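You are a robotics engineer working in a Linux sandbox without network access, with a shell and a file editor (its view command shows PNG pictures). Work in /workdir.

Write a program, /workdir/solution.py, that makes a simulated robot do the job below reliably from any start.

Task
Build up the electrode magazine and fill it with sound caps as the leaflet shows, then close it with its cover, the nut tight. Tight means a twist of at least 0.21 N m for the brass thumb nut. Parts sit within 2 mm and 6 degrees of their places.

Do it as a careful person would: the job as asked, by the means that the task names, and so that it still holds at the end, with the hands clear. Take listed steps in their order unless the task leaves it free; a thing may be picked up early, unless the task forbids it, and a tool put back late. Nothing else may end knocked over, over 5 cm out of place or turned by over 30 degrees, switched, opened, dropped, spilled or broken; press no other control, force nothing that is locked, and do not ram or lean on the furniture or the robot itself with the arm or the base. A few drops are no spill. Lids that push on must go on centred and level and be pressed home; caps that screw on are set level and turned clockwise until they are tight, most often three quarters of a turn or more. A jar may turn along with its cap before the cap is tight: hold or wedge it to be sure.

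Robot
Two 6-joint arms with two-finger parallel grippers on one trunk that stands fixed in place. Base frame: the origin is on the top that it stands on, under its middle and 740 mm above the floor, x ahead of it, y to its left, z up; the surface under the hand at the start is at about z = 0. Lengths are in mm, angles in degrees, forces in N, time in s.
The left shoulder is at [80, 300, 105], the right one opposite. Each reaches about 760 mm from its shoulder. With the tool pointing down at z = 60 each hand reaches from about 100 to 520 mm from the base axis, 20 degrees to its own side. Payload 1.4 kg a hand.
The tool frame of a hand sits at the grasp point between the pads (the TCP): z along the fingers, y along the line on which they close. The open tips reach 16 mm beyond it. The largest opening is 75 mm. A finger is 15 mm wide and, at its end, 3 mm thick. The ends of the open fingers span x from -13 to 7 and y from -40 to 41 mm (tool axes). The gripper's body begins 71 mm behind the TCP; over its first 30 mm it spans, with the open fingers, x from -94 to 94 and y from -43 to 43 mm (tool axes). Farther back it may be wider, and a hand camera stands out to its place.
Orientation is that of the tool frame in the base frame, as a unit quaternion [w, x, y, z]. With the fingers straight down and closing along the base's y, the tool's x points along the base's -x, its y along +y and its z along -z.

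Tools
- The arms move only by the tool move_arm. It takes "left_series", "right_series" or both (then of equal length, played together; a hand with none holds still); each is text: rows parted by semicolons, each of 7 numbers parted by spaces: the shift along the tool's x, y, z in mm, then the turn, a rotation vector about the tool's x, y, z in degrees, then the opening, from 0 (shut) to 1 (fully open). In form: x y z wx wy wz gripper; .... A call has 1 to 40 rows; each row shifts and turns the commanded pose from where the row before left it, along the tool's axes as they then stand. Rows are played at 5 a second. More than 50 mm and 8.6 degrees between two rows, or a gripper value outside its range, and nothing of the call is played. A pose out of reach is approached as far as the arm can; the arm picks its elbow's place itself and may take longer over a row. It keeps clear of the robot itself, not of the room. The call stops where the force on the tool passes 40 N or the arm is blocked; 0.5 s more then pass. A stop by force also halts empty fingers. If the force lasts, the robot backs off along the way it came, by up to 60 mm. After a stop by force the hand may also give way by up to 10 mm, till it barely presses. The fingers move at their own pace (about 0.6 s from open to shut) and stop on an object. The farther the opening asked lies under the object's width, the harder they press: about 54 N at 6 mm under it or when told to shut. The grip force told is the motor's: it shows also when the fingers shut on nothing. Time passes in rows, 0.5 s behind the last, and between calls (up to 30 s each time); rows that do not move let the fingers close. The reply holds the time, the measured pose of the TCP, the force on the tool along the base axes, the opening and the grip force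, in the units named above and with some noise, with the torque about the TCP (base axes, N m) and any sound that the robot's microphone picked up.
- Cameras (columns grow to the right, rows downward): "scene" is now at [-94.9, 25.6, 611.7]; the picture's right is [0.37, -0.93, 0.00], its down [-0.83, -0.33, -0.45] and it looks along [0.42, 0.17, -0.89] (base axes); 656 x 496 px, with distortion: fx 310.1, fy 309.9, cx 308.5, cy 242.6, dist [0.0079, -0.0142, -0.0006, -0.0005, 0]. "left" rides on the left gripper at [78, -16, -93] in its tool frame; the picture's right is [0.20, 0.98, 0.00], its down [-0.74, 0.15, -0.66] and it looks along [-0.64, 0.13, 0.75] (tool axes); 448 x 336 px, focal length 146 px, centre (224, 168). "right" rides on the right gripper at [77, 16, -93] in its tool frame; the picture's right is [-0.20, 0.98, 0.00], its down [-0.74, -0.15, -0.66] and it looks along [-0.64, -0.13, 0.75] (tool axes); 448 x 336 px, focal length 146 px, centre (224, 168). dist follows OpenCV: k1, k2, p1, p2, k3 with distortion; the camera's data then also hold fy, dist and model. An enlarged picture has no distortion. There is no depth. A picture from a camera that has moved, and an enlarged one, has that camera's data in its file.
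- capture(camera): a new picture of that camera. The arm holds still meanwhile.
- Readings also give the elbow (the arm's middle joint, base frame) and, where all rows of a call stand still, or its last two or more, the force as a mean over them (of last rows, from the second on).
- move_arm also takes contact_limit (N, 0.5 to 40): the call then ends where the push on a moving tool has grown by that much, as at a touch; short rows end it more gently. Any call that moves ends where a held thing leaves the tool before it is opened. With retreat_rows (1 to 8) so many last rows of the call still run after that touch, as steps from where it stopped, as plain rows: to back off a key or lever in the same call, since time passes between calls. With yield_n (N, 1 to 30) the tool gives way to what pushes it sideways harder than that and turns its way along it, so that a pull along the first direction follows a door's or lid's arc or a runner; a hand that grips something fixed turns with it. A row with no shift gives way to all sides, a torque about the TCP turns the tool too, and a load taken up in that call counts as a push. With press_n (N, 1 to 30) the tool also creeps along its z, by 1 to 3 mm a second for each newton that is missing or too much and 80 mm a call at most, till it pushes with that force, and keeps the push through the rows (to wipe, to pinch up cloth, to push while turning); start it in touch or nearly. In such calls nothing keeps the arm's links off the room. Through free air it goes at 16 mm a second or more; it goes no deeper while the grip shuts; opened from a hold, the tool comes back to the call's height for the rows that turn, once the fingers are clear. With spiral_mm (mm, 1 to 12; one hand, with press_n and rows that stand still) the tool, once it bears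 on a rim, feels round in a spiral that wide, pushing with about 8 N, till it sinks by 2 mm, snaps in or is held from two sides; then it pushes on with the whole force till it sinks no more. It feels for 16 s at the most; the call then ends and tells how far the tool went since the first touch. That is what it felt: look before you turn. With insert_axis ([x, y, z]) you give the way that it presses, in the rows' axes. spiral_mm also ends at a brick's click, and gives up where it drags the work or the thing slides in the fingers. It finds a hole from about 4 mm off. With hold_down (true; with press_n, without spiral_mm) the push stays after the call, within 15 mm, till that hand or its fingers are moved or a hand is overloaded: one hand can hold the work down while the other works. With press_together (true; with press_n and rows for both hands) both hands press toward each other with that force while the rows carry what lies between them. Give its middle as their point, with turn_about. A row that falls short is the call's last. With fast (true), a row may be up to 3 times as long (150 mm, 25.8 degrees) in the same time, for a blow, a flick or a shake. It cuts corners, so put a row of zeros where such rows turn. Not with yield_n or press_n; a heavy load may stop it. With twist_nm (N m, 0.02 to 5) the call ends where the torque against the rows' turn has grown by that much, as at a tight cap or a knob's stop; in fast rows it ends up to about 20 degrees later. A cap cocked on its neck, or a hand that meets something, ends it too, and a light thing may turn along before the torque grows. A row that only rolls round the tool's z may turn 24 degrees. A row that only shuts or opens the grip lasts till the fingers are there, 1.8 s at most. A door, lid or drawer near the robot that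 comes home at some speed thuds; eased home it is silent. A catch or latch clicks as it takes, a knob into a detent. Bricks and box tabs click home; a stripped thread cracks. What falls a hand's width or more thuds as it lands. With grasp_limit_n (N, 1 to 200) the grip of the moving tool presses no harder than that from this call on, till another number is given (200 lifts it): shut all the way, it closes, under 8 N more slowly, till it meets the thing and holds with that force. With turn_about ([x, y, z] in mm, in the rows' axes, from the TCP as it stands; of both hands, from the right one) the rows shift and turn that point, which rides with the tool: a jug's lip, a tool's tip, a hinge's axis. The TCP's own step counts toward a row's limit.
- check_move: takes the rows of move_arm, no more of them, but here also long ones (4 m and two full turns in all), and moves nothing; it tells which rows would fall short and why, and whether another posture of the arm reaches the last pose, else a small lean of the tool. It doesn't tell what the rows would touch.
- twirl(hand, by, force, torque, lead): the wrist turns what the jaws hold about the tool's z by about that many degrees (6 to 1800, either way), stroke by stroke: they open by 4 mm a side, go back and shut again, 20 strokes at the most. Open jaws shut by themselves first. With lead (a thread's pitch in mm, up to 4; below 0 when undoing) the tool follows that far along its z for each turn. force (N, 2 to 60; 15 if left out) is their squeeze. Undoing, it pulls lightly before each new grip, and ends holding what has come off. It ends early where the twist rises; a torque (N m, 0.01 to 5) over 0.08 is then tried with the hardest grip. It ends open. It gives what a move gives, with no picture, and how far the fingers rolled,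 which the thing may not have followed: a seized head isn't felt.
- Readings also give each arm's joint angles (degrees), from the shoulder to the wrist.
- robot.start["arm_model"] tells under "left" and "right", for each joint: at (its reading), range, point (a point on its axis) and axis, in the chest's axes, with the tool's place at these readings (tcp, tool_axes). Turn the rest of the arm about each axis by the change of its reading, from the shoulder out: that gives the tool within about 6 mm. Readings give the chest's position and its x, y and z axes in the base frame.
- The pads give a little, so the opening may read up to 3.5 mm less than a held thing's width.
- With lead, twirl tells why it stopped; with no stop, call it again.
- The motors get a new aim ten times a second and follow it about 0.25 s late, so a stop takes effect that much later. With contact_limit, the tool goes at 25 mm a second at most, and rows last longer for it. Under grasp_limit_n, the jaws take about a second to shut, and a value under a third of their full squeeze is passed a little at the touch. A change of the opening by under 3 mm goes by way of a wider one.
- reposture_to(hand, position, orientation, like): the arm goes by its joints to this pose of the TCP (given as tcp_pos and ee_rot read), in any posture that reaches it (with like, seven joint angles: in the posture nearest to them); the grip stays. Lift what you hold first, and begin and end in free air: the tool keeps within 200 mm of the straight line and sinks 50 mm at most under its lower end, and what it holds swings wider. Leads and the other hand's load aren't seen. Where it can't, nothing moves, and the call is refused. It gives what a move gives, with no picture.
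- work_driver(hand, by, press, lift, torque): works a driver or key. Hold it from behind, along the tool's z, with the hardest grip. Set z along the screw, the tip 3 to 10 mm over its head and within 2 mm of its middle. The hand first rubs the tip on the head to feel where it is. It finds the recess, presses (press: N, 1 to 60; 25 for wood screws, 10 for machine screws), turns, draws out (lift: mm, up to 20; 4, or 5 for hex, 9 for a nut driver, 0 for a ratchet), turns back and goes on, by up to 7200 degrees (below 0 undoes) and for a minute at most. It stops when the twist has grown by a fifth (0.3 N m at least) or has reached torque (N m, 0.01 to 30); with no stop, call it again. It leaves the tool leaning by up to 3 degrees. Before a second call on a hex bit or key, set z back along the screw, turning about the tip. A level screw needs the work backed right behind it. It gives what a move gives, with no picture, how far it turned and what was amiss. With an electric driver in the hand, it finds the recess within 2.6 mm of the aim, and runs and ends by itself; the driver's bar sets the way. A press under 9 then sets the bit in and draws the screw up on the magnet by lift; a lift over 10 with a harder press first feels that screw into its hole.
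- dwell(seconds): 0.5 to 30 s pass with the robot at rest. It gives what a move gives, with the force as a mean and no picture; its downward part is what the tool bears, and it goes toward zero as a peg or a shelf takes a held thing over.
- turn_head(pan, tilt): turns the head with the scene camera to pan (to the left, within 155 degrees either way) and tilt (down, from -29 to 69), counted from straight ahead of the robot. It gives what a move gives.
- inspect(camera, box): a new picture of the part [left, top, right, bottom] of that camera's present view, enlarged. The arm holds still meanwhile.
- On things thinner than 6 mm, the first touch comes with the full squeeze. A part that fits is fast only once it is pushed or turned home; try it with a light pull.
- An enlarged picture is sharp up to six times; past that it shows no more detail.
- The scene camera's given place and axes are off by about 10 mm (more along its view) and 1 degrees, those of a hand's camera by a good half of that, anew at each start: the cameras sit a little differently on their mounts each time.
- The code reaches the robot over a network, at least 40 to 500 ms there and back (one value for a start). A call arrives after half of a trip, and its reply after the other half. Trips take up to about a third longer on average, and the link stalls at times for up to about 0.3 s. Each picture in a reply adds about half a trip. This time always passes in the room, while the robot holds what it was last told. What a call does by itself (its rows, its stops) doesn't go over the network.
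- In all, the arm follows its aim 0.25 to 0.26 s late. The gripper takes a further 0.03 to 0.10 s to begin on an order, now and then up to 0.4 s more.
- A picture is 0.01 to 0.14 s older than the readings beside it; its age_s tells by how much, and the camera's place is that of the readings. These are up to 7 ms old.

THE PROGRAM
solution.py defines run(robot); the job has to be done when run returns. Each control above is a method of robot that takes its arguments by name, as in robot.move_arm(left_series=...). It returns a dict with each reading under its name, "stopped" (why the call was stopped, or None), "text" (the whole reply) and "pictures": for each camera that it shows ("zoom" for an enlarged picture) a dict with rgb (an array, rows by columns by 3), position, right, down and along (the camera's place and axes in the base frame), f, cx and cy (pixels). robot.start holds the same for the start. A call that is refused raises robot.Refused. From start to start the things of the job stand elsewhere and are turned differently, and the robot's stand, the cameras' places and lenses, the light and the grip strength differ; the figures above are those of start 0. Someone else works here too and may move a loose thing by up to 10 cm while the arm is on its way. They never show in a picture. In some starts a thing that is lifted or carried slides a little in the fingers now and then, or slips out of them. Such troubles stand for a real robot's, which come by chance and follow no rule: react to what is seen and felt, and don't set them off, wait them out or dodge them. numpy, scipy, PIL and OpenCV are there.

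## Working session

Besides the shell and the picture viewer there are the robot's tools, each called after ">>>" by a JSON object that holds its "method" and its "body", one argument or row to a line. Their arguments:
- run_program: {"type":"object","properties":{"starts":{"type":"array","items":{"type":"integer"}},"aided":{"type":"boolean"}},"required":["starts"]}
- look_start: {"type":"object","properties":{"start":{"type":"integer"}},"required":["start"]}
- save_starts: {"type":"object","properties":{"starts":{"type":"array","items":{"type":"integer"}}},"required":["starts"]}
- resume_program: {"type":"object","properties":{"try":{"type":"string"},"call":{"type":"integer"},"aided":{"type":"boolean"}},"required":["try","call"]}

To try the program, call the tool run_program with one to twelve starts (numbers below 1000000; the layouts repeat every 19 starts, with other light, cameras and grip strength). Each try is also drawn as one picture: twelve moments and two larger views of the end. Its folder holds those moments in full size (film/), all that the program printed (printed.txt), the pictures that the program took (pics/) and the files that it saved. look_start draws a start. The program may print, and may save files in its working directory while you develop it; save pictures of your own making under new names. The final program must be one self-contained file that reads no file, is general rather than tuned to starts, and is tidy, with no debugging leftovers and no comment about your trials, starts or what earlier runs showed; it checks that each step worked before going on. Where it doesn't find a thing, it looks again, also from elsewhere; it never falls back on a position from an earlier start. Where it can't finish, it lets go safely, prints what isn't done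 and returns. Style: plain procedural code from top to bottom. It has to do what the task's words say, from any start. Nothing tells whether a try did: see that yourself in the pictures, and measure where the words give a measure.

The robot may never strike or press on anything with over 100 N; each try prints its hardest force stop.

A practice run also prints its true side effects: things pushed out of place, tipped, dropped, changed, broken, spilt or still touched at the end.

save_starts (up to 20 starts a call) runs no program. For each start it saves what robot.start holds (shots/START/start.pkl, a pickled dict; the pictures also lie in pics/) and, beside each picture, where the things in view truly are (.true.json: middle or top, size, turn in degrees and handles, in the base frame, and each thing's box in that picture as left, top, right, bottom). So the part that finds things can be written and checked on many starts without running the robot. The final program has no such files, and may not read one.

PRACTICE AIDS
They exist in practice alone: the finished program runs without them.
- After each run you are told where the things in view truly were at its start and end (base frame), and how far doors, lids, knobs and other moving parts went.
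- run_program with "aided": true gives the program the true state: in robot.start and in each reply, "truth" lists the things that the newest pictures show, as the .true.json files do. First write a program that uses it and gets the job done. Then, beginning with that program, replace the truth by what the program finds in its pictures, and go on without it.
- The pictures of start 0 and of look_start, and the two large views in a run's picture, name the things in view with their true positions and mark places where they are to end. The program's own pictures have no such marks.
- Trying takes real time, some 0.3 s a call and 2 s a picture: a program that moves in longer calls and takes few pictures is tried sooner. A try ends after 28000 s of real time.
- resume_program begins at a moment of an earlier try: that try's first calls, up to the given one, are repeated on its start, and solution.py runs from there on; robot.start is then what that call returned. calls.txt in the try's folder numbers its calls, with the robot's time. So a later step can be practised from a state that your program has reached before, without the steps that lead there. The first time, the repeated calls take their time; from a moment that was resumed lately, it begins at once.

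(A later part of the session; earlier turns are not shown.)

```bash
cd /workdir; cp -r src src_bak_s14; cat src/p1_geometry.py src/p2_shapes.py src/p3_vision.py
```

```text
"""Build up, fill and close the electrode magazine.

The arms' readings are some millimetres and degrees off, so every part and every seat is measured
with the hand cameras: outline models are fitted to the edges in enlarged pictures, and a Kalman
filter learns the errors of the arms and cameras from those fits. Lengths are in mm, angles in
radians, poses are 4 x 4 matrices, and a part's frame lies in its foot with z along its axis.
"""
import re
from types import SimpleNamespace

import cv2
import numpy as np
from scipy import ndimage
from scipy.spatial.transform import Rotation

DEG = np.pi / 180
UP = np.array([0.0, 0.0, 1.0])

# ---------------------------------------------------------------------------------------------
# Poses and arm kinematics
# ---------------------------------------------------------------------------------------------

SIDE = {"left": 1.0, "right": -1.0}
OTHER = {"left": "right", "right": "left"}
SHOULDER = {hand: np.array([60.0, 300.0 * side, 105.0]) for hand, side in SIDE.items()}
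LINKS = np.array([[0, 0, 0], [20, 0, 0], [0, 0, 264], [-60, 0, 245], [0, 0, 74], [0, 0, 35.3]])
JOINT_AXES = (2, 1, 1, 1, 0, 2)
FLANGE_TO_TCP = np.array([44.0, 0.0, 131.0])
JOINT_RANGE = DEG * np.array([[-147, -87, 3, -87, -87, -117], [147, 117, 174, 87, 87, 117]])
LINK_MASSES = ((1, (0, 0, 132), 1.47), (2, (-50, 0, 120), 0.98), (3, (-20, 0, 60), 0.47),
               (4, (0, 0, 30), 0.4), (5, (0, 0, 50), 0.7))


def shift(x=0.0, y=0.0, z=0.0):
    pose = np.eye(4)
    pose[:3, 3] = x, y, z
    return pose


def turn(axis, angle):
    """Pose, or array of poses, turned about the x (0), y (1) or z (2) axis."""
    pose = np.zeros(np.shape(angle) + (4, 4))
    i, j = (axis + 1) % 3, (axis + 2) % 3
    pose[..., axis, axis] = pose[..., 3, 3] = 1
    pose[..., i, i] = pose[..., j, j] = np.cos(angle)
    pose[..., j, i] = np.sin(angle)
    pose[..., i, j] = -pose[..., j, i]
    return pose


def nudge(step):
    """Pose, or array of poses, from a shift followed by a rotation vector."""
    step = np.asarray(step, float)
    pose = np.zeros(step.shape[:-1] + (4, 4))
    pose[..., :3, :3] = Rotation.from_rotvec(step[..., 3:]).as_matrix()
    pose[..., :3, 3] = step[..., :3]
    pose[..., 3, 3] = 1
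    return pose


def step_between(start, end):
    """The step for which start @ nudge(step) is end."""
    pose = np.linalg.inv(start) @ end
    return np.concatenate([pose[..., :3, 3], Rotation.from_matrix(pose[..., :3, :3]).as_rotvec()], -1)


def place(pose, points):
    """Points given in the frame of a pose, or of each of many poses, seen from outside."""
    return np.asarray(points, float) @ np.swapaxes(pose[..., :3, :3], -1, -2) + pose[..., None, :3, 3]


def length(vectors):
    return np.linalg.norm(vectors, axis=-1)


def heading(vector):
    return np.arctan2(vector[..., 1], vector[..., 0])


def lean(pose):
    return np.arccos(np.clip(pose[..., 2, 2], -1, 1))


def link_frames(hand, q):
    """The frames of the six joints and of the tool, for one or many sets of joint angles."""
    pose, frames = shift(*SHOULDER[hand]), []
    for index, axis in enumerate(JOINT_AXES):
        pose = pose @ shift(*LINKS[index]) @ turn(axis, q[..., index])
        frames.append(pose)
    return frames + [pose @ shift(*FLANGE_TO_TCP)]


def forward(hand, q):
    return link_frames(hand, q)[-1]


def inverse(hand, pose):
    """Joint angles for one or many tool poses; NaN where the arm is too short."""
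    wrist = pose[..., :3, 3] - pose[..., :3, :3] @ (FLANGE_TO_TCP + LINKS[5]) - SHOULDER[hand]
    swing = heading(wrist)
    rest = turn(2, -swing) @ pose
    pitch = np.arctan2(rest[..., 0, 2], rest[..., 2, 2]) % (2 * np.pi)
    out = length(wrist[..., :2]) - LINKS[1, 0] - LINKS[4, 2] * np.sin(pitch)
    high = wrist[..., 2] - LINKS[4, 2] * np.cos(pitch)
    upper, fore = LINKS[2, 2], length(LINKS[3])
    cosine = (out ** 2 + high ** 2 - upper ** 2 - fore ** 2) / (2 * upper * fore)
    bend = np.arccos(np.where(np.abs(cosine) < 1, cosine, np.nan))
    shoulder = np.arctan2(out, high) - np.arctan2(fore * np.sin(bend), upper + fore * np.cos(bend))
    elbow = bend + np.arctan2(-LINKS[3, 0], LINKS[3, 2])
    return np.stack([swing, shoulder, elbow, pitch - shoulder - elbow,
                     -np.arcsin(np.clip(rest[..., 1, 2], -1, 1)),
                     np.arctan2(rest[..., 1, 0], rest[..., 1, 1])], -1)


def joint_room(q):
    """How far the joints are from their stops and from a straight elbow; below 0 is out of reach."""
    room = np.minimum(q - JOINT_RANGE[0], JOINT_RANGE[1] - q)
    room[..., 2] = np.minimum(room[..., 2], q[..., 2] - 22 * DEG)
    return np.nan_to_num(room.min(-1), nan=-1.0)


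def gravity_torques(hand, q, masses=LINK_MASSES):
    frames = link_frames(hand, q)
    torques = np.zeros(6)
    for link, centre, mass in masses:
        weight_at = place(frames[link], [centre])[0]
        for joint in range(link + 1):
            arm, axis = weight_at - frames[joint][:3, 3], frames[joint][:3, JOINT_AXES[joint]]
            torques[joint] += 9.81e-3 * mass * (arm[0] * axis[1] - arm[1] * axis[0])
    return torques


def tool_turn(yaw, tilt, roll=0.0):
    """Fingers down, swung out by tilt toward the heading yaw, then rolled about their own line."""
    return turn(2, yaw) @ turn(1, np.pi - np.asarray(tilt)) @ turn(2, roll)


def read_joints(reply, hand):
    """Joint angles of a reply, sharpened by the more finely told place of the tool."""
    q = DEG * np.array(reply[hand + "_joint angles"])[[0, 1, 3, 4, 5, 6]] - [0, 0, 0, 0, np.pi / 2, 0]
    q[[0, 4, 5]] *= -SIDE[hand]
    frames = link_frames(hand, q)
    tcp = frames[-1][:3, 3]
    levers = np.array([np.cross(frame[:3, axis], tcp - frame[:3, 3])
                       for frame, axis in zip(frames, JOINT_AXES)]).T
    miss = np.array(reply[hand + "_tcp_pos"]) - tcp
    return q + levers.T @ np.linalg.solve(levers @ levers.T + 80 ** 2 * np.eye(3), miss)


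# ---------------------------------------------------------------------------------------------
# The parts and their outlines. An outline is an array of rows: a point, the direction of the
# edge there, and +1 or -1 if the picture is brighter to its left or right (0 if either may be).
# ---------------------------------------------------------------------------------------------

DOME = [(1.4 + 6.6 * np.cos(angle), 15.4 + 6.6 * np.sin(angle)) for angle in DEG * np.arange(0, 90, 14)]
PROFILES = {
    "copper": [(7.4, 0), (8, 0.6)] + DOME,
    "silver": [(7.4, 0), (8, 0.6), (8, 16), (2.6, 23)],
    "red": [(7.4, 0), (8, 0.6), (8, 12), (9.5, 13), (9.5, 21), (8.5, 22)],
    "burnt": [(8, 0), (8, 14), (9, 15), (9, 19)],
    "nut": [(9.4, 0), (10, 0.6), (10, 6), (15.3, 6), (15.8, 6.5), (15.8, 17.5), (15.3, 18)],
}
RING_KINDS = ("red", "copper", "copper", "silver", "copper", "silver", "silver", "copper", "copper",
              "silver", "copper")
RING_ANGLES = np.arange(11) * 2 * np.pi / 11
RING_CENTRES = np.stack([58 * np.cos(RING_ANGLES), 58 * np.sin(RING_ANGLES), np.full(11, 8.0)], 1)
PLATE_CORNERS = np.array([[-88.0, -95, 0], [88, -95, 0], [88, 95, 0], [-88, 95, 0]])
LABEL = np.array([[78.15, -55.25, 8], [87.3, -55.25, 8], [87.3, 55.25, 8], [78.15, 55.25, 8]])
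DISH_FLOOR, DISH_RIM, SPINDLE_TOP = 24.0, 30.5, 76.5
SPINDLE = [(6, DISH_FLOOR), (6, 62), (4, 65), (4, 75.5), (3.2, SPINDLE_TOP)]
PIN = [(3.8, DISH_FLOOR), (3.8, 34), (2.85, 35.4)]


def circle(radius, centre, count, bright=0):
    """Level circle; bright is +1 if its inside is the brighter side."""
    angles = (np.arange(count) + 0.5) * 2 * np.pi / count
    out = np.stack([np.cos(angles), np.sin(angles), np.zeros(count)], 1)
    return np.column_stack([centre + radius * out, np.cross(UP, out), np.full(count, bright)])


def segment(start, end, count, bright=0):
    start, end = np.asarray(start, float), np.asarray(end, float)
    points = start + (np.arange(count)[:, None] + 0.5) / count * (end - start)
    return np.column_stack([points, np.tile([*(end - start) / length(end - start), bright], (count, 1))])


def turned_outline(profile, eye, centre=(0.0, 0.0, 0.0), spacing=1.2):
    """Silhouette of a turned body, given by (radius, height) pairs, as seen from eye."""
    eye = eye - centre
    corners = np.array([(0, profile[0][1]), *profile, (0, profile[-1][1])], float)
    slopes = np.diff(corners, axis=0)
    offsets = slopes[:, 1] * corners[:-1, 0] + slopes[:, 0] * (eye[2] - corners[:-1, 1])
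    rows = []
    for index, (radius, height) in enumerate(corners[1:-1]):
        rim = circle(radius, height * UP, max(12, int(2 * np.pi * radius / spacing)))
        facing = np.outer(rim[:, :2] @ eye[:2] / radius, slopes[index:index + 2, 1]) > offsets[index:index + 2]
        if slopes[index, 0] * slopes[index + 1, 1] > slopes[index, 1] * slopes[index + 1, 0]:
            rows.append(rim[facing[:, 0] != facing[:, 1]])
    for low, high, slope, offset in zip(corners, corners[1:], slopes, offsets):
        span = slope[1] * length(eye[:2])
        if abs(offset) < span and length(slope) > 1.6:
            for angle in heading(eye) + np.arccos(offset / span) * np.array([-1, 1]):
                ends = [(r * np.cos(angle), r * np.sin(angle), z) for r, z in (low, high)]
                rows.append(segment(*ends, max(1, int(length(slope) / spacing))))
    rows = np.vstack(rows)
    for radius, height in profile:
        rows = rows[~behind_disc(rows, eye, radius - 0.3, height)]
    rows[:, :3] += centre
    return rows


def behind_disc(rows, eye, radius, height, centre=(0.0, 0.0)):
    """Which points a level disc hides from eye."""
    share = (height - rows[:, 2]) / (eye[2] - rows[:, 2] + 1e-9)
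    crossing = rows[:, :2] + share[:, None] * (eye[:2] - rows[:, :2])
    return (share > 1e-6) & (share < 1) & (length(crossing - centre) < radius)


def behind_post(rows, eye, radius, bottom, top, centre=(0.0, 0.0)):
    return np.any([behind_disc(rows, eye, radius, height, centre) for height in np.linspace(bottom, top, 6)], 0)


def housing_outline(eye, empty=True):
    rows = [circle(7, np.array([u, v, 8.8]), 14, 1) for u in (-73.25, 73.25) for v in (-80.25, 80.25)]
    core = PLATE_CORNERS - 1.3 * np.sign(PLATE_CORNERS)
    for start, end in zip(core, np.roll(core, -1, 0)):
        side = (start + end) / 2
        lift = UP * (1.3 if (eye - side) @ side > 0 else 6.2)
        bulge = np.cross(eye - side - lift, end - start)
        lift = lift + 1.3 * bulge / length(bulge) * np.sign(bulge @ side)
        rows.append(segment(start + lift, end + lift, 26, -1)[1:-1])
    rows += [segment(LABEL[i], LABEL[(i + 1) % 4], count, 1) for i, count in enumerate((3, 12, 3, 12))]
    rows = np.vstack(rows)
    rim = circle(77, DISH_RIM * UP, 70, 1)
    rows = [rows[~behind_post(rows, eye, 77.5, 9, DISH_RIM)], rim[rim[:, :2] @ eye[:2] < 77 ** 2]]
    if empty:
        rows += [turned_outline(SPINDLE, eye, spacing=3), turned_outline(PIN, eye, np.array([32.1, 0, 0]), 2)]
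    return np.vstack(rows)


def carrier_outline(eye):
    rings = np.vstack([circle(radius, centre, 14, bright) for centre in RING_CENTRES
                       for radius, bright in ((12.8, 1), (9.7, -1))])
    return rings[~behind_post(rings, eye, 19, 9, 25)]


def cover_outline(eye):
    rim = np.vstack([circle(74, 0, 90), circle(74, 3 * UP, 90)])
    rim = rim[(rim[:, :2] @ eye[:2] > 74 ** 2) == (rim[:, 2] == 0)]
    return np.vstack([rim[~behind_post(rim, eye, 17, 3, 16)], circle(6.5, 16 * UP, 30, -1), circle(15.6, 16 * UP, 30)])


def outline_of(kind, eye):
    if kind not in PROFILES:
        return {"housing": housing_outline, "carrier": carrier_outline, "cover": cover_outline}[kind](eye)
    rows = [turned_outline(PROFILES[kind], eye)]
    if kind != "nut" and eye[2] < -0.2 * length(eye):
        radius = PROFILES[kind][0][0] + 0.3
        base = circle(radius, 0, 40)
        rows.append(base[base[:, :2] @ eye[:2] > 0.3 * radius * length(eye[:2])])
    if kind == "nut" and abs(eye[2] - 9) > 0.15 * length(eye):
        rows.append(circle(4.4, 18 * UP * (eye[2] > 9), 30, -1))
    if kind == "silver" and eye[2] > 0.6 * length(eye):
        rows.append(circle(2.6, 23 * UP, 28))
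    return np.vstack(rows)


def finger_points(points, opening, side):
    """Points of one finger, given with y counted from its pad, in the tool's frame."""
    return (np.array(points, float) + [0, opening / 2, 0]) * [1, side, 1]


def open_fingers_outline(opening):
    chain = [(-46.7, 2.2, -30), (-16.2, 0, 2.4), (-3.7, 0, 16), (7, 0, 16), (7, 2.9, 16), (6.8, 7.7, -11),
             (6.7, 22, -45)]
    return np.vstack([segment(*finger_points(chain[i:i + 2], opening, side), count)
                      for side in (-1, 1) for i, count in enumerate((6, 8, 5, 4, 14, 8))])


FINGER_HULLS = (
    [(7, 0, 16), (7, 3, 16), (-4, 0, 16), (-4, 3, 16), (7, 0, -11), (7, 8, -11), (-29, 0, -11), (-29, 8, -11)],
    [(7, 0, -11), (7, 8, -11), (-29, 0, -11), (-29, 8, -11), (7, 2, -60), (7, 28, -60), (-88, 2, -60), (-88, 28, -60)])
BODY_HULL = [(x, y, z) for x in (-94, 2) for y in (-58, 58) for z in (-62, -110)]


# ---------------------------------------------------------------------------------------------
# Fitting outlines to pictures. Poses here are those of a thing in the camera's frame.
# ---------------------------------------------------------------------------------------------

def make_view(picture, camera):
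    """A picture with its lens, its told pose and a field of its edges' directions."""
    axes = np.stack([picture["right"], picture["down"], picture["along"]], 1)
    told = shift(*picture["position"])
    told[:3, :3] = Rotation.from_matrix(axes).as_matrix()
    image = cv2.GaussianBlur(np.asarray(picture["rgb"], np.float32), (0, 0), 0.9)
    across, down = (cv2.Sobel(image, -1, *order, scale=1 / 8) for order in ((1, 0), (0, 1)))
    xx, yy, xy = (cv2.GaussianBlur((a * b).sum(2), (0, 0), 0.8)
                  for a, b in ((across, across), (down, down), (across, down)))
    grain = float(np.percentile(xx + yy, 35))
    field = np.dstack([xx - yy, 2 * xy]) / (cv2.dilate(xx + yy, np.ones((3, 3))) + 6 * grain + 4)[..., None]
    return SimpleNamespace(camera=camera, told=told, image=image, field=field, grain=np.sqrt(grain),
                           focal=picture["f"], centre=np.array([picture["cx"], picture["cy"]]),
                           clear=np.ones(image.shape[:2], np.uint8), blurred={})


def pixels(view, points):
    return view.centre + view.focal * points[..., :2] / np.maximum(points[..., 2:], 1.0)


def sample(image, spots):
    """Values of an image at pixel positions of any shape; 0 outside of it."""
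    flat = spots.reshape(-1, 2).astype(np.float32)
    padded = np.pad(flat, ((0, -len(flat) % 1000), (0, 0))).reshape(-1, 1000, 2)
    values = cv2.remap(image, padded, None, cv2.INTER_LINEAR).reshape((-1,) + image.shape[2:])
    return values[:len(flat)].reshape(spots.shape[:-1] + image.shape[2:])


def hide(view, points, margin=3):
    """Rule out the part of the picture that the hull of these points covers."""
    hull = cv2.convexHull(np.clip(pixels(view, points), -9000, 9000).astype(np.int32))
    cv2.fillConvexPoly(view.clear, hull, 0)
    cv2.polylines(view.clear, [hull], True, 0, 2 * margin)
    view.blurred = {}


def projected(view, rows, pose):
    """Pixel positions of outline rows and the unit normals that point to their left."""
    spots = pixels(view, place(pose, rows[:, :3]))
    ahead = pixels(view, place(pose, rows[:, :3] + 0.1 * rows[:, 3:6])) - spots
    return spots, ahead[..., ::-1] * [1, -1] / (length(ahead)[..., None] + 1e-9)


def visible_rows(view, outline, pose):
    rows = outline(np.linalg.inv(pose)[:3, 3])
    spots, _ = projected(view, rows, pose)
    inside = np.all((spots > 4) & (spots < np.array(view.clear.shape[::-1]) - 5), 1)
    return rows[inside & (sample(view.clear, spots) > 0)]


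def doubled(normals):
    """Unit vectors with their angles doubled, which makes opposite directions alike."""
    return np.stack([normals[..., 0] ** 2 - normals[..., 1] ** 2, 2 * normals[..., 0] * normals[..., 1]], -1)


def edge_support(view, field, rows, pose):
    """How well the picture's edges run along each row of an outline, up to 1, for one or many poses."""
    spots, normals = projected(view, rows, pose)
    return (sample(field, spots) * doubled(normals)).sum(-1)


def nearest_edges(view, spots, normals, bright, reach):
    """Offset along each normal to the best edge within reach, and that edge's steepness."""
    offsets = np.arange(-reach - 1, reach + 1.01, 0.5)
    line = spots[:, None] + offsets[:, None] * normals[:, None]
    along = normals[:, None, ::-1] * [1.5, -1.5]
    colours = sum(sample(view.image, line + side * along) for side in (-1, 0, 1)) / 3
    rise = colours[:, 2:] - colours[:, :-2]
    peak = colours.max(2)
    steep = np.where(bright[:, None] == 0, length(rise), bright[:, None] * (peak[:, 2:] - peak[:, :-2]))
    offsets = offsets[1:-1]
    crest = (steep[:, 1:-1] >= steep[:, :-2]) & (steep[:, 1:-1] > steep[:, 2:])
    worth = np.minimum(steep, 8 * view.grain + 0.3 * steep) / (1 + 2 * (offsets / reach) ** 2)
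    best = np.argmax(worth[:, 1:-1] * crest, 1) + 1
    before, top, after = (steep[np.arange(len(spots)), best + k] for k in (-1, 0, 1))
    fine = 0.25 * (before - after) / np.minimum(before - 2 * top + after, -1e-6)
    return offsets[best] + np.clip(fine, -0.5, 0.5), top * crest.any(1)


def refine(view, outline, pose, prior, spread, reach):
    """Pull an outline onto the nearby edges, held by a prior pose with the covariance spread."""
    stiffness = np.linalg.inv(spread)
    for reach in np.maximum(reach * np.array([1, 0.7, 0.45, 0.25, 0]), 2.0):
        rows = visible_rows(view, outline, pose)
        if len(rows) < 10:
            return None
        spots, normals = projected(view, rows, pose)
        offsets, steep = nearest_edges(view, spots, normals, rows[:, 6], reach)
        edges = spots + offsets[:, None] * normals
        trust = np.clip(steep / (3 * view.grain + 1) - 0.5, 0, 1) * min(1.0, 40 / len(rows))
        for _ in range(3):
            points = place(pose, rows[:, :3])
            misses = ((edges - pixels(view, points)) * normals).sum(1)
            scale = view.focal / points[:, 2]
            pull = scale[:, None] * np.column_stack([normals, -(normals * points[:, :2]).sum(1) / points[:, 2]])
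            pull = pull @ pose[:3, :3]
            slopes = np.hstack([pull, np.cross(rows[:, :3], pull)])
            noise = 0.3 ** 2 + (0.12 * scale) ** 2
            weights = trust / noise / (1 + misses ** 2 / (noise + (0.2 * reach) ** 2)) ** 2
            firmness = stiffness + slopes.T @ (weights[:, None] * slopes)
            pose = pose @ nudge(np.linalg.solve(firmness, slopes.T @ (weights * misses)
                                                - stiffness @ step_between(prior, pose)))
    step = step_between(prior, pose)
    support = edge_support(view, view.field, rows, pose) * (steep > 0) / (1 + (misses ** 2 / (noise + 0.9)) ** 2)
    return SimpleNamespace(pose=pose, prior=prior, spread=np.linalg.inv(firmness), count=len(rows),
                           support=support.mean(), surprise=step @ stiffness @ step)


def search(view, outline, priors, tries=3000, keep=3):
    """The best fits of an outline near any of the priors: each a pose, its covariance and a bonus."""
    random = np.random.default_rng(0)
    starts = []
    for prior, spread, bonus in priors:
        rows = visible_rows(view, outline, prior)
        if len(rows) < 10:
            continue
        rows = rows[np.linspace(0, len(rows) - 1, min(len(rows), 70)).astype(int)]
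        root = np.linalg.cholesky(spread)
        steps = np.vstack([np.zeros(6), random.normal(0, 1.3, (tries, 6))])
        scatter = pixels(view, place(prior @ nudge(steps[:50] @ root.T), rows[:, :3])).std(0).mean()
        for share in (1, 0.15):
            blur = int(np.clip(scatter * np.sqrt(share * 25 / tries), 1, 8))
            if blur not in view.blurred:
                view.blurred[blur] = cv2.GaussianBlur(view.field * view.clear[..., None], (0, 0), blur)
            poses = prior @ nudge(steps @ root.T)
            scores = edge_support(view, view.blurred[blur], rows, poses).mean(1) * np.exp(-0.008 * (steps ** 2).sum(1))
            best = np.argsort(-scores)
            if share == 1:
                steps = np.repeat(steps[best[:tries // 100]], 50, 0)
                steps[np.arange(len(steps)) % 50 > 0] += random.normal(0, 0.2, (len(steps) // 50 * 49, 6))
        taken = []
        for index in best[:200]:
            spots = pixels(view, place(poses[index], rows[:, :3]))
            if len(taken) < keep and all(length(spots - other).mean() > 4 * blur + 2 for other in taken):
                taken.append(spots)
                starts.append((scores[index] * blur ** 0.7 + bonus, bonus, poses[index], prior, spread, 3.0 * blur + 2))
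    fits = []
    for _, bonus, *start in sorted(starts, key=lambda start: -start[0])[:2 * keep]:
        fit = refine(view, outline, *start)
        if fit:
            fit.worth = fit.support + bonus - 0.004 * fit.surprise
            fits.append(fit)
    return sorted(fits, key=lambda fit: -fit.worth)
```

```bash
cd /workdir; cat src/p6_room.py src/p7_survey.py
```

```text
# ---------------------------------------------------------------------------------------------
# The room: a map of heights, and balls that stand for the arm
# ---------------------------------------------------------------------------------------------

MAP_STEP, MAP_CORNER = 2.0, np.array([-240.0, -800.0])
MAP_POINTS = np.dstack([*(np.mgrid[:580, :800] * MAP_STEP + MAP_CORNER[:, None, None]), np.zeros((580, 800))])
TALL, TRAY_FLOOR, TRAY_RIM = 280.0, 4.0, 10.0
STEPS = {"copper": [(8, 22)], "silver": [(8, 22)], "red": [(9.5, 22)], "burnt": [(9, 22)], "nut": [(16, 18)],
         "cover": [(74, 3), (16, 16)], "carrier": [(71.5, 8), (18, 25)]}
FINGER_BALLS = np.array([(x, 2 * (z < -25) + radius, z, radius)
                         for z, radius, count in ((14.5, 1.5, 3), (10, 2, 4), (4, 2.6, 5), (-3, 3.2, 5), (-11, 4, 5),
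                                                  (-21, 6, 5), (-34, 9, 4), (-50, 12, 4))
                         for x in np.linspace(-19 + 0.95 * z + 1.4 * radius, 7 - radius, count)])
BODY_BALLS = ([(x, y, -86, 25) for x in (-72, -44, -16) for y in (-36, 0, 36)]
              + [(-44, 0, -135, 42), (20, 0, -120, 18), (50, 0, -112, 14)]
              + [(-88, y, -66, 10.5) for y in range(-30, 31, 12)])
FOOT_CORNERS = np.array([(x, y, 0) for x in (-30, 30) for y in (-100, 100)])
FOLDED = DEG * np.array([0, -14, 102, 82, 0, 0])
PARKED = DEG * np.array([138, 24, 68, 76, 0, 0])


def cells(points):
    index = np.round((points[..., :2] - MAP_CORNER) / MAP_STEP).astype(int)
    return tuple(np.moveaxis(np.clip(index, 0, np.array(MAP_POINTS.shape[:2]) - 1), -1, 0))


def patch(points, radius=0.0):
    """Mask of the map's cells within a radius of the hull of some points."""
    mask = np.zeros(MAP_POINTS.shape[:2], np.uint8)
    around = np.asarray(points, float)[:, None, :2] + circle(radius + 0.01, 0, 24)[:, :2]
    corners = (around.reshape(-1, 2) - MAP_CORNER)[:, ::-1] / MAP_STEP
    cv2.fillConvexPoly(mask, cv2.convexHull(np.round(8 * corners).astype(np.int32)), 1, shift=3)
    return mask > 0


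def distance_to(mask):
    return MAP_STEP * np.minimum(cv2.distanceTransform((~mask).astype(np.uint8), cv2.DIST_L2, 5), 1e4)


def is_lying(pose):
    return np.abs(lean(pose) - np.pi / 2) < 50 * DEG


def middle(thing):
    return place(thing.pose, [STEPS[thing.kind][-1][1] / 2 * UP])[0]


def solids(job, without=None):
    """Everything known but the arms' links and the top's far side, as points, radius and height."""
    housing = job.fixed["housing"]
    shapes = [(place(housing, PLATE_CORNERS), 1, 13), ([housing[:3, 3]], 77, DISH_RIM),
              ([housing[:3, 3]], 6, SPINDLE_TOP), ([(0, 0)], 56, 22), ([(0, 0), (-45, 0)], 28, 700)]
    for shoulder in SHOULDER.values():
        shapes += [(shoulder + FOOT_CORNERS, 0, 9), ([shoulder], 50, 150)]
    for thing in job.loose + job.seated:
        if thing is not without and lean(thing.pose) > 40 * DEG:
            radius = STEPS[thing.kind][0][0]
            shapes.append((place(thing.pose, [5 * UP, 16 * UP]), radius + 1.5, max(22, 2 * radius)))
        elif thing is not without:
            shapes += [([thing.pose[:3, 3]], radius, round(thing.pose[2, 3] + top)) for radius, top in STEPS[thing.kind]]
    return shapes


def map_room(job, without=None):
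    """For each of a few heights, the distance on the map to anything that is as high."""
    heights = job.ground.copy()
    for points, radius, height in solids(job, without):
        mask = patch(points, radius)
        heights[mask] = np.maximum(heights[mask], height)
    job.room = {level: distance_to(heights >= level) for level in np.unique(heights) if level > 0}


def hand_balls(hand, opening):
    """Centres and radii of balls that cover the hand, in the tool's frame."""
    fingers = [np.column_stack([finger_points(FINGER_BALLS[:, :3], opening, side), FINGER_BALLS[:, 3]])
               for side in (-1, 1)]
    return np.vstack([*fingers, BODY_BALLS, [*MOUNT[hand][:3, 3] + [3, 0, -3], 16]])


def link_balls(hand, q):
    """Centres of balls of about 48 mm radius that cover the upper arm, the forearm and the wrist."""
    joints = np.stack([frame[..., :3, 3] for frame in link_frames(hand, q)[1:5]], -2)
    shares = np.linspace(0, 3, 16)[:, None] - np.arange(4)
    return np.maximum(1 - np.abs(shares), 0) @ joints


def clearance(job, centres, radii, steep=0.0):
    """The least gap between each set of balls and the things in the room. Gaps above them count 1 + steep times."""
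    where, gaps = cells(centres), []
    for level, distances in job.room.items():
        above = np.maximum(centres[..., 2] - level, 0)
        gaps.append(np.hypot(distances[where], above + steep * np.maximum(above - radii, 0)))
    return (np.min(gaps, 0) - radii).min(-1)


def own_gap(hand, q, balls):
    """About how far balls on the tool stay from the room that the robot keeps free round its arms and mast."""
    frames = link_frames(hand, q)
    centres = place(frames[-1], balls[:, :3])
    upper = place(np.linalg.inv(frames[1]), centres)
    gaps = [np.hypot(length(upper[..., :2]), np.maximum(np.abs(upper[..., 2] - 132) - 132, 0)) - 46,
            length(centres[..., :2] + centres[..., 2:] * [0.2, 0]) - 38]
    for shoulder, height in ((SHOULDER[hand], 55), (SHOULDER[OTHER[hand]], 200)):
        gaps.append(np.hypot(length((centres - shoulder)[..., :2]), np.maximum(centres[..., 2] - height, 0)) - 66)
    return (np.min(gaps, 0) - balls[:, 3]).min(-1)


def ground_gap(job, centres, radii):
    return (centres[..., 2] - radii - job.floor[cells(centres)]).min(-1)


# ---------------------------------------------------------------------------------------------
# Surveying the work top with the head camera
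# ---------------------------------------------------------------------------------------------

TILE = 290.0
TILE_CENTRES = {hand: np.array([(x, side * y, 0.0) for y in (145, 435, 725) for x in (70, 360, 650)][:-1])
                for hand, side in SIDE.items()}
HUES = {"red": 0.06, "copper": 0.37, "nut": 0.63}  # where green lies between blue (0) and red (1)


def face(job, point):
    """Turn the head to the side of a point; returns a whole picture that it took from there."""
    pan = 35 if point[1] > 0 else -35
    if pan != job.pan:
        job.robot.turn_head(pan=pan, tilt=55)
        forget(job, "head")
    if pan not in job.wides:
        box = [0, 0, *job.lenses["scene"].size.astype(int).tolist()]
        job.wides[pan] = make_view(job.robot.inspect(camera="scene", box=box)["pictures"]["zoom"], "scene")
    job.pan, job.head = pan, job.wides[pan].told
    return job.wides[pan]


def close_up(job, camera, points):
    if camera != "scene":
        return look(job, camera, points)
    face(job, np.mean(points, 0))
    return snap(job, camera, points)


def from_above(job, view, points):
    return sample(view.image, pixels(view, place(np.linalg.inv(camera_pose(view, job.errors)), points)))


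def at_height(eye, points, height):
    """Where the rays from eye through points pass a height."""
    return eye + (points - eye) * (height - eye[2]) / (points[..., 2:] - eye[2])


def colour_at(view, pose, points):
    return np.median(sample(view.image, pixels(view, place(pose, points))), 0)


def on_the_top(pose, across, about):
    """Covariance of a thing that stands flat: so many mm across the top, so many degrees about z."""
    return spread_about(pose, shift(*pose[:3, 3]), [across, across, 0.2, 0.05, 0.05, about])


def guess_housing(job, view):
    """Pose, up to quarter turns, of the dark square plate with its bright dish."""
    bright = from_above(job, view, MAP_POINTS + 8 * UP).max(2)
    dark = np.clip(2.2 - 3 * bright / np.median(bright[170:420, 250:550]), 0, 1) * (bright > 0)
    around = np.dstack([*np.mgrid[-60:61, -60:61] * MAP_STEP, np.zeros((121, 121))])
    guesses = []
    for yaw in DEG * np.arange(0, 90, 7.5):
        square = np.abs(place(turn(2, -yaw), around)).max(2)
        corners, dish, border = (part / part.sum() for part in (
            (square < 88) & (length(around) > 92), length(around) < 55, np.abs(square - 107) < 8))
        scores = cv2.filter2D(dark, -1, corners - dish - border)
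        guesses.append((scores.max(), yaw, MAP_POINTS.reshape(-1, 3)[scores.argmax()]))
    _, yaw, centre = max(guesses, key=lambda guess: guess[0])
    return shift(*centre) @ turn(2, yaw)


def find_housing(job, wide):
    """Find the housing, or check the head camera against it once it is known."""
    def labelled(fit):
        red, green, blue = colour_at(view, fit.pose, segment((82, -50, 8), (82, 50, 8), 30)[:, :3])
        return min(red, green) > 1.4 * blue + 10

    guess = job.fixed["housing"] if job.fixed else guess_housing(job, wide)
    view = snap(job, "scene", place(guess, PLATE_CORNERS * 1.25))
    if job.fixed:
        return find(job, view, "housing", None, 0.4, labelled)
    for quarter in range(4):
        job.fixed["housing"] = guess @ turn(2, quarter * np.pi / 2)
        forget(job, "housing", spread=np.diag((POSE_UNITS * [25, 25, 0.01, 0.01, 0.01, 4]) ** 2))
        if find(job, view, "housing", None, 0.5, labelled, tries=12000):
            return
    job.fixed.clear()


def robot_shadow(job, eye):
    """Mask of the map's cells that the robot hides from eye."""
    mask = patch([(0, 0), (-400, 260), (-400, -260)], 30) | patch([(0, 0)], 62)
    for hand, arm in job.arms.items():
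        mask |= patch(SHOULDER[hand] + FOOT_CORNERS, 12)
        hand_centres = place(tool_pose(job, hand), hand_balls(hand, arm.opening)[[0, 34, 35, 69, 70, 72, 79, -1], :3])
        for centre in np.vstack([link_balls(hand, arm.q), hand_centres]):
            ball = centre + 50 * np.vstack([circle(1, 0, 8)[:, :3], UP, -UP])
            mask |= patch(at_height(eye, np.minimum(ball, [np.inf, np.inf, eye[2] - 90]), 0))
    return mask


def largest_part(mask):
    labels, _ = ndimage.label(mask)
    return mask & (labels == np.argmax(np.append(0, np.bincount(labels.ravel())[1:])))


def opened(mask, radius):
    return distance_to(distance_to(~mask) > radius) <= radius


def map_ground(job, top, known, hidden):
    """From the top's picture: the tray, and all that is not plain top, which is taken to be tall."""
    job.top_colour = np.median(top[170:420, 200:600].reshape(-1, 3), 0)
    ratio = cv2.GaussianBlur(top / job.top_colour, (0, 0), 0.8)
    bright = ratio.mean(2) + 1e-6
    tint = ratio / bright[..., None] - 1
    plain = (length(tint) < 0.09) & (np.abs(bright - 0.9) < 0.4) & (np.hypot(*np.gradient(bright)) < 0.028 * bright)
    blue = largest_part(opened((tint[..., 2] - tint[..., 0] > 0.45) & patch([(350, 0)], 620) & ~known, 8))
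    job.floor, tray = np.zeros(plain.shape), np.zeros(plain.shape, bool)
    if blue.sum() > 2500:
        tray = patch(cv2.boxPoints(cv2.minAreaRect(MAP_POINTS[blue][:, :2].astype(np.float32))))
        job.floor[tray] = TRAY_FLOOR
    job.plain = largest_part(opened(plain, 7))
    free = job.plain | (distance_to(tray | known | hidden) < 8)
    tall = opened(~free, 26) | (~ndimage.binary_fill_holes(free) & opened(~free, 10)) | (hidden & (job.ground == TALL))
    rim = tray & (distance_to(~tray) < 7)
    job.ground, job.edges = np.where(tall, TALL, TRAY_RIM * rim), distance_to(rim | known)


def round_places(top, count):
    """Centres of the best circles of the carrier's and the cover's size in the top's picture."""
    view = make_view(dict(rgb=top, position=UP, right=[1, 0, 0], down=[0, 1, 0], along=UP, f=1, cx=0, cy=0), None)
    x, y = np.mgrid[-42:43, -42:43] * MAP_STEP + 1e-6
    ring = np.exp(-(np.hypot(x, y) - 73.5) ** 2 / 8) / (x ** 2 + y ** 2)
    scores = sum(cv2.filter2D(view.field[..., k], -1, ring * part) for k, part in enumerate((y ** 2 - x ** 2, 2 * x * y)))
    peaks = (scores == ndimage.maximum_filter(scores, 31)) & (scores > 0.35 * (ring * (x ** 2 + y ** 2)).sum())
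    return MAP_POINTS[peaks][np.argsort(-scores[peaks])[:count]]


def ring_colours(view, pose):
    return np.array([colour_at(view, pose, circle(11.2, centre, 12)[:, :3]) for centre in RING_CENTRES])


def find_carrier(job, view, centre, doubt):
    """The carrier lying flat near a place, turned so that its x axis points at the red ring."""
    def coloured(fit):
        colours = ring_colours(view, fit.pose)
        redness = np.log((colours[:, 0] + 5) / (colours[:, 2] + 5))
        fit.red = np.argmax(redness)
        blue = np.roll(redness, -fit.red) < np.median(redness) - 0.3
        return np.sum(blue != (np.array(RING_KINDS) == "silver")) <= 1

    poses = [shift(*centre) @ turn(2, yaw) for yaw in RING_ANGLES[1] * np.arange(3) / 3]
    fit = find(job, view, "carrier", [(pose, on_the_top(pose, doubt, 4)) for pose in poses], 0.4, coloured)
    return fit and fit.found @ turn(2, RING_ANGLES[fit.red])


def new_thing(job, view, kind, pose, support):
    """A loose part. It is less sure where a hand has already looked for it in vain."""
    misses = sum(length((spot - pose[:3, 3])[:2]) < 14 for spot, missed in job.empty_spots if missed == kind)
    return SimpleNamespace(kind=kind, pose=pose, support=support - 0.15 * misses, misses=misses, ring=None, relays=0,
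                           eye=camera_pose(view, job.errors)[:3, 3])


def find_discs(job, top, camera):
    """The carrier and the cover, as far as they lie on the top."""
    things = []
    for centre in round_places(top, 5):
        if length(centre - job.fixed["housing"][:3, 3]) < 120:
            continue
        colour = np.median(top[patch([centre], 45)], 0) / np.median(top[patch([centre], 110) & ~patch([centre], 80)], 0)
        kind = "carrier" if colour.mean() < 0.6 else "cover"
        if kind in [thing.kind for thing in things + job.seated]:
            continue
        view = close_up(job, camera, circle(95, centre, 12)[:, :3])
        if kind == "carrier":
            pose = find_carrier(job, view, centre, 7)
        else:
            fit = find(job, view, kind, [(shift(*centre), on_the_top(shift(*centre), 5, 0.01))], 0.5)
            pose = fit and fit.found
        if pose is not None:
            things.append(new_thing(job, view, kind, pose, 1.0))
    return things


def resting_poses(job, kind, eye, point, doubt=3.0):
    """The ways in which a small part seen at a point may rest, with covariances: upright first."""
    floor, (radius, height) = job.floor[cells(point)], STEPS[kind][0]
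    centre = shift(*at_height(eye, point, floor + height / 2))
    flat = [centre @ turn(0, flip) @ shift(z=-height / 2) for flip in (0, np.pi)]
    guesses = [(pose, on_the_top(pose, doubt, 0.01)) for pose in flat]
    propped = (-22, 22) if job.edges[cells(point)] < 14 else ()
    for pitch in DEG * np.array((0, *propped)):
        for yaw in DEG * np.arange(0, 360 * (kind != "burnt"), 30):
            centre = shift(*at_height(eye, point, floor + radius + 8 * abs(pitch))) @ turn(2, yaw)
            pose = centre @ turn(1, np.pi / 2 + pitch) @ shift(z=-height / 2)
            guesses.append((pose, spread_about(pose, centre, [doubt, doubt, 1, 0.01, 5, 10])))
    return guesses[:1] + guesses[2:] + guesses[1:2] * (kind == "nut")


def kind_by_colour(job, view, pose):
    """What the colour tells of a small part that has this pose before the camera."""
    inside = np.vstack([circle(4.5, height * UP, 8)[:, :3] for height in (5, 8, 11, 14, 17)])
    colours = sample(view.image, pixels(view, place(pose, inside))) + 4
    red, green, blue = np.median(colours[np.argsort(colours[:, 2] / colours[:, 0])[:16]], 0)
    if blue < 0.62 * red:
        return min(HUES, key=lambda kind: abs((green - blue) / (red - blue) - HUES[kind]))
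    dark = np.median(colours[:, 1]) < (0.5 if view.camera == "scene" else 0.3) * job.top_colour[1]
    return "burnt" if dark else "silver"


def find_resting(job, view, kind, eye, point, least, doubt=3.0, before=None):
    """Fit a small part seen from eye at a point. It rests upright, or as before, unless another way fits far better.

    An upturned nut is favoured still more, since its boss shows only faintly against its wheel.
    """
    def bonus(pose):
        usual = lean(pose) < DEG or (before is not None and pose[:3, 2] @ before[:3, 2] > 0.85)
        return 0.23 if lean(pose) > 179 * DEG else 0.1 * usual

    guesses = [(pose, spread, bonus(pose)) for pose, spread in resting_poses(job, kind, eye, point, doubt)]
    return find(job, view, kind, guesses, least, lambda fit: kind_by_colour(job, view, fit.pose) == kind,
                tries=int(100 * doubt))


def likely_spots(job, view, centre):
    """Rows of a score and a point near centre where the edges look like a small part's outline."""
    camera = camera_pose(view, job.errors)
    to_camera = np.linalg.inv(camera)
    box = pixels(view, place(to_camera, circle(125, centre + 11 * UP, 16)[:, :3]))
    low, high = np.maximum(box.min(0), 0).astype(int), np.maximum(box.max(0), 0).astype(int)
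    field = view.field[low[1]:high[1], low[0]:high[0]]
    if field.size < 2000:
        return np.zeros((0, 4))
    field, scores = cv2.GaussianBlur(field, (0, 0), 0.7), []
    for kind, count in (("copper", 7), ("silver", 1), ("nut", 7)):
        for pose, _ in resting_poses(job, kind, camera[:3, 3], centre + 11 * UP)[:count]:
            rows = outline_of(kind, place(np.linalg.inv(pose), [camera[:3, 3]])[0])
            spots, normals = projected(view, rows, to_camera @ pose)
            spots = np.round(spots - pixels(view, place(to_camera, [centre + 11 * UP]))).astype(int)
            half = np.abs(spots).max()
            kernel = np.zeros((2 * half + 1, 2 * half + 1, 2), np.float32)
            np.add.at(kernel, tuple(half + spots.T[::-1]), doubled(normals) / len(rows))
            scores.append(sum(cv2.filter2D(field[..., k], -1, kernel[..., k], borderType=0) for k in (0, 1)))
    scores = np.max(scores, 0)
    down, across = np.nonzero((scores == ndimage.maximum_filter(scores, 15)) & (scores > 0.25))
    rays = np.column_stack([(np.column_stack([across, down]) + low - view.centre) / view.focal, np.ones(len(down))])
    points = at_height(camera[:3, 3], place(camera, rays), 11)
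    return np.column_stack([scores[down, across], points])[np.abs(points - centre)[:, :2].max(1) < TILE / 4 + 4]


def wanted(job, kind):
    """How many parts of a kind are still to be put in."""
    return (*RING_KINDS, "carrier", "cover", "nut").count(kind) - [thing.kind for thing in job.seated].count(kind)


def find_small_parts(job, tiles):
    def taken(point):
        return any(length((point - middle(thing))[:2]) < STEPS[thing.kind][0][0] + 5 for thing in things)

    spots = [(*spot, view) for centre, view in tiles for corner in circle(TILE / 8 ** 0.5, centre, 4)[:, :3]
             if job.searchable[patch([corner], TILE / 3)].any() for spot in likely_spots(job, view, corner)]
    things, closer_looks = [], 0
    for score, *point, view in sorted(spots, key=lambda spot: -spot[0]):
        point, camera = np.array(point), camera_pose(view, job.errors)
        kind = kind_by_colour(job, view, np.linalg.inv(camera) @ shift(*point - 11 * UP))
        missing = sum(thing.kind == kind and thing.support > 0.5 for thing in things) < wanted(job, kind)
        if not job.searchable[cells(point)] or taken(point) or (score < 0.4 and not missing):
            continue
        forget(job, "view")
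        fit = find_resting(job, view, kind, camera[:3, 3], point, 0.2)
        if fit and fit.support < 0.55 and missing and closer_looks < 25:
            closer_looks += 1
            fit = find_resting(job, close_up(job, view.camera, [point]), kind, camera[:3, 3], point, 0.2)
        thing = fit and new_thing(job, view, kind, fit.found, fit.support)
        if thing and not taken(middle(thing)):
            things.append(thing)
    things.sort(key=lambda thing: -thing.support)
    return [thing for index, thing in enumerate(things) if thing.support + 0.15 * thing.misses > 0.38
            or sum(other.kind == thing.kind for other in things[:index]) < wanted(job, thing.kind)]


def top_picture(job, tiles):
    """The work top as if seen from straight above, pieced together from views of its tiles."""
    top = np.zeros(MAP_POINTS.shape, np.float32)
    nearest = np.argmin([length(MAP_POINTS - centre) for centre, _ in tiles], 0)
    for index, (_, view) in enumerate(tiles):
        top[nearest == index] = from_above(job, view, MAP_POINTS[nearest == index])
    return top


def survey(job):
    """Map the work top and find the loose parts. Returns False if the housing is not found."""
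    first, job.wides, tiles = not job.fixed, {}, []
    for centres in TILE_CENTRES.values():
        find_housing(job, face(job, centres[0]))
        tiles += [(centre, snap(job, "scene", circle(TILE * 0.83, centre, 4)[:, :3], 0)) for centre in centres]
    if not job.fixed:
        return False
    if first:
        anchor(job, "housing")
    forget(job, "head")
    top = top_picture(job, tiles)
    job.loose = find_discs(job, top, "scene")
    known = patch(place(job.fixed["housing"], PLATE_CORNERS), 2)
    for thing in job.loose:
        known |= patch([thing.pose[:3, 3]], 76)
    shadows = [robot_shadow(job, wide.told[:3, 3]) for wide in job.wides.values()]
    hidden = np.where(MAP_POINTS[..., 1] > 0, *shadows) | (top.max(2) == 0)
    map_ground(job, top, known, hidden)
    reachable = (distance_to(job.plain | (job.floor > 0)) < 28) & ~known
    job.searchable = reachable & (distance_to(~hidden) < 8)
    job.loose += find_small_parts(job, tiles)
    job.searchable = reachable | hidden
    for thing in job.loose:
        job.ground[patch([middle(thing)], 30) & (job.ground == TALL) & (thing.support > 0.5)] = 0
    return True
```

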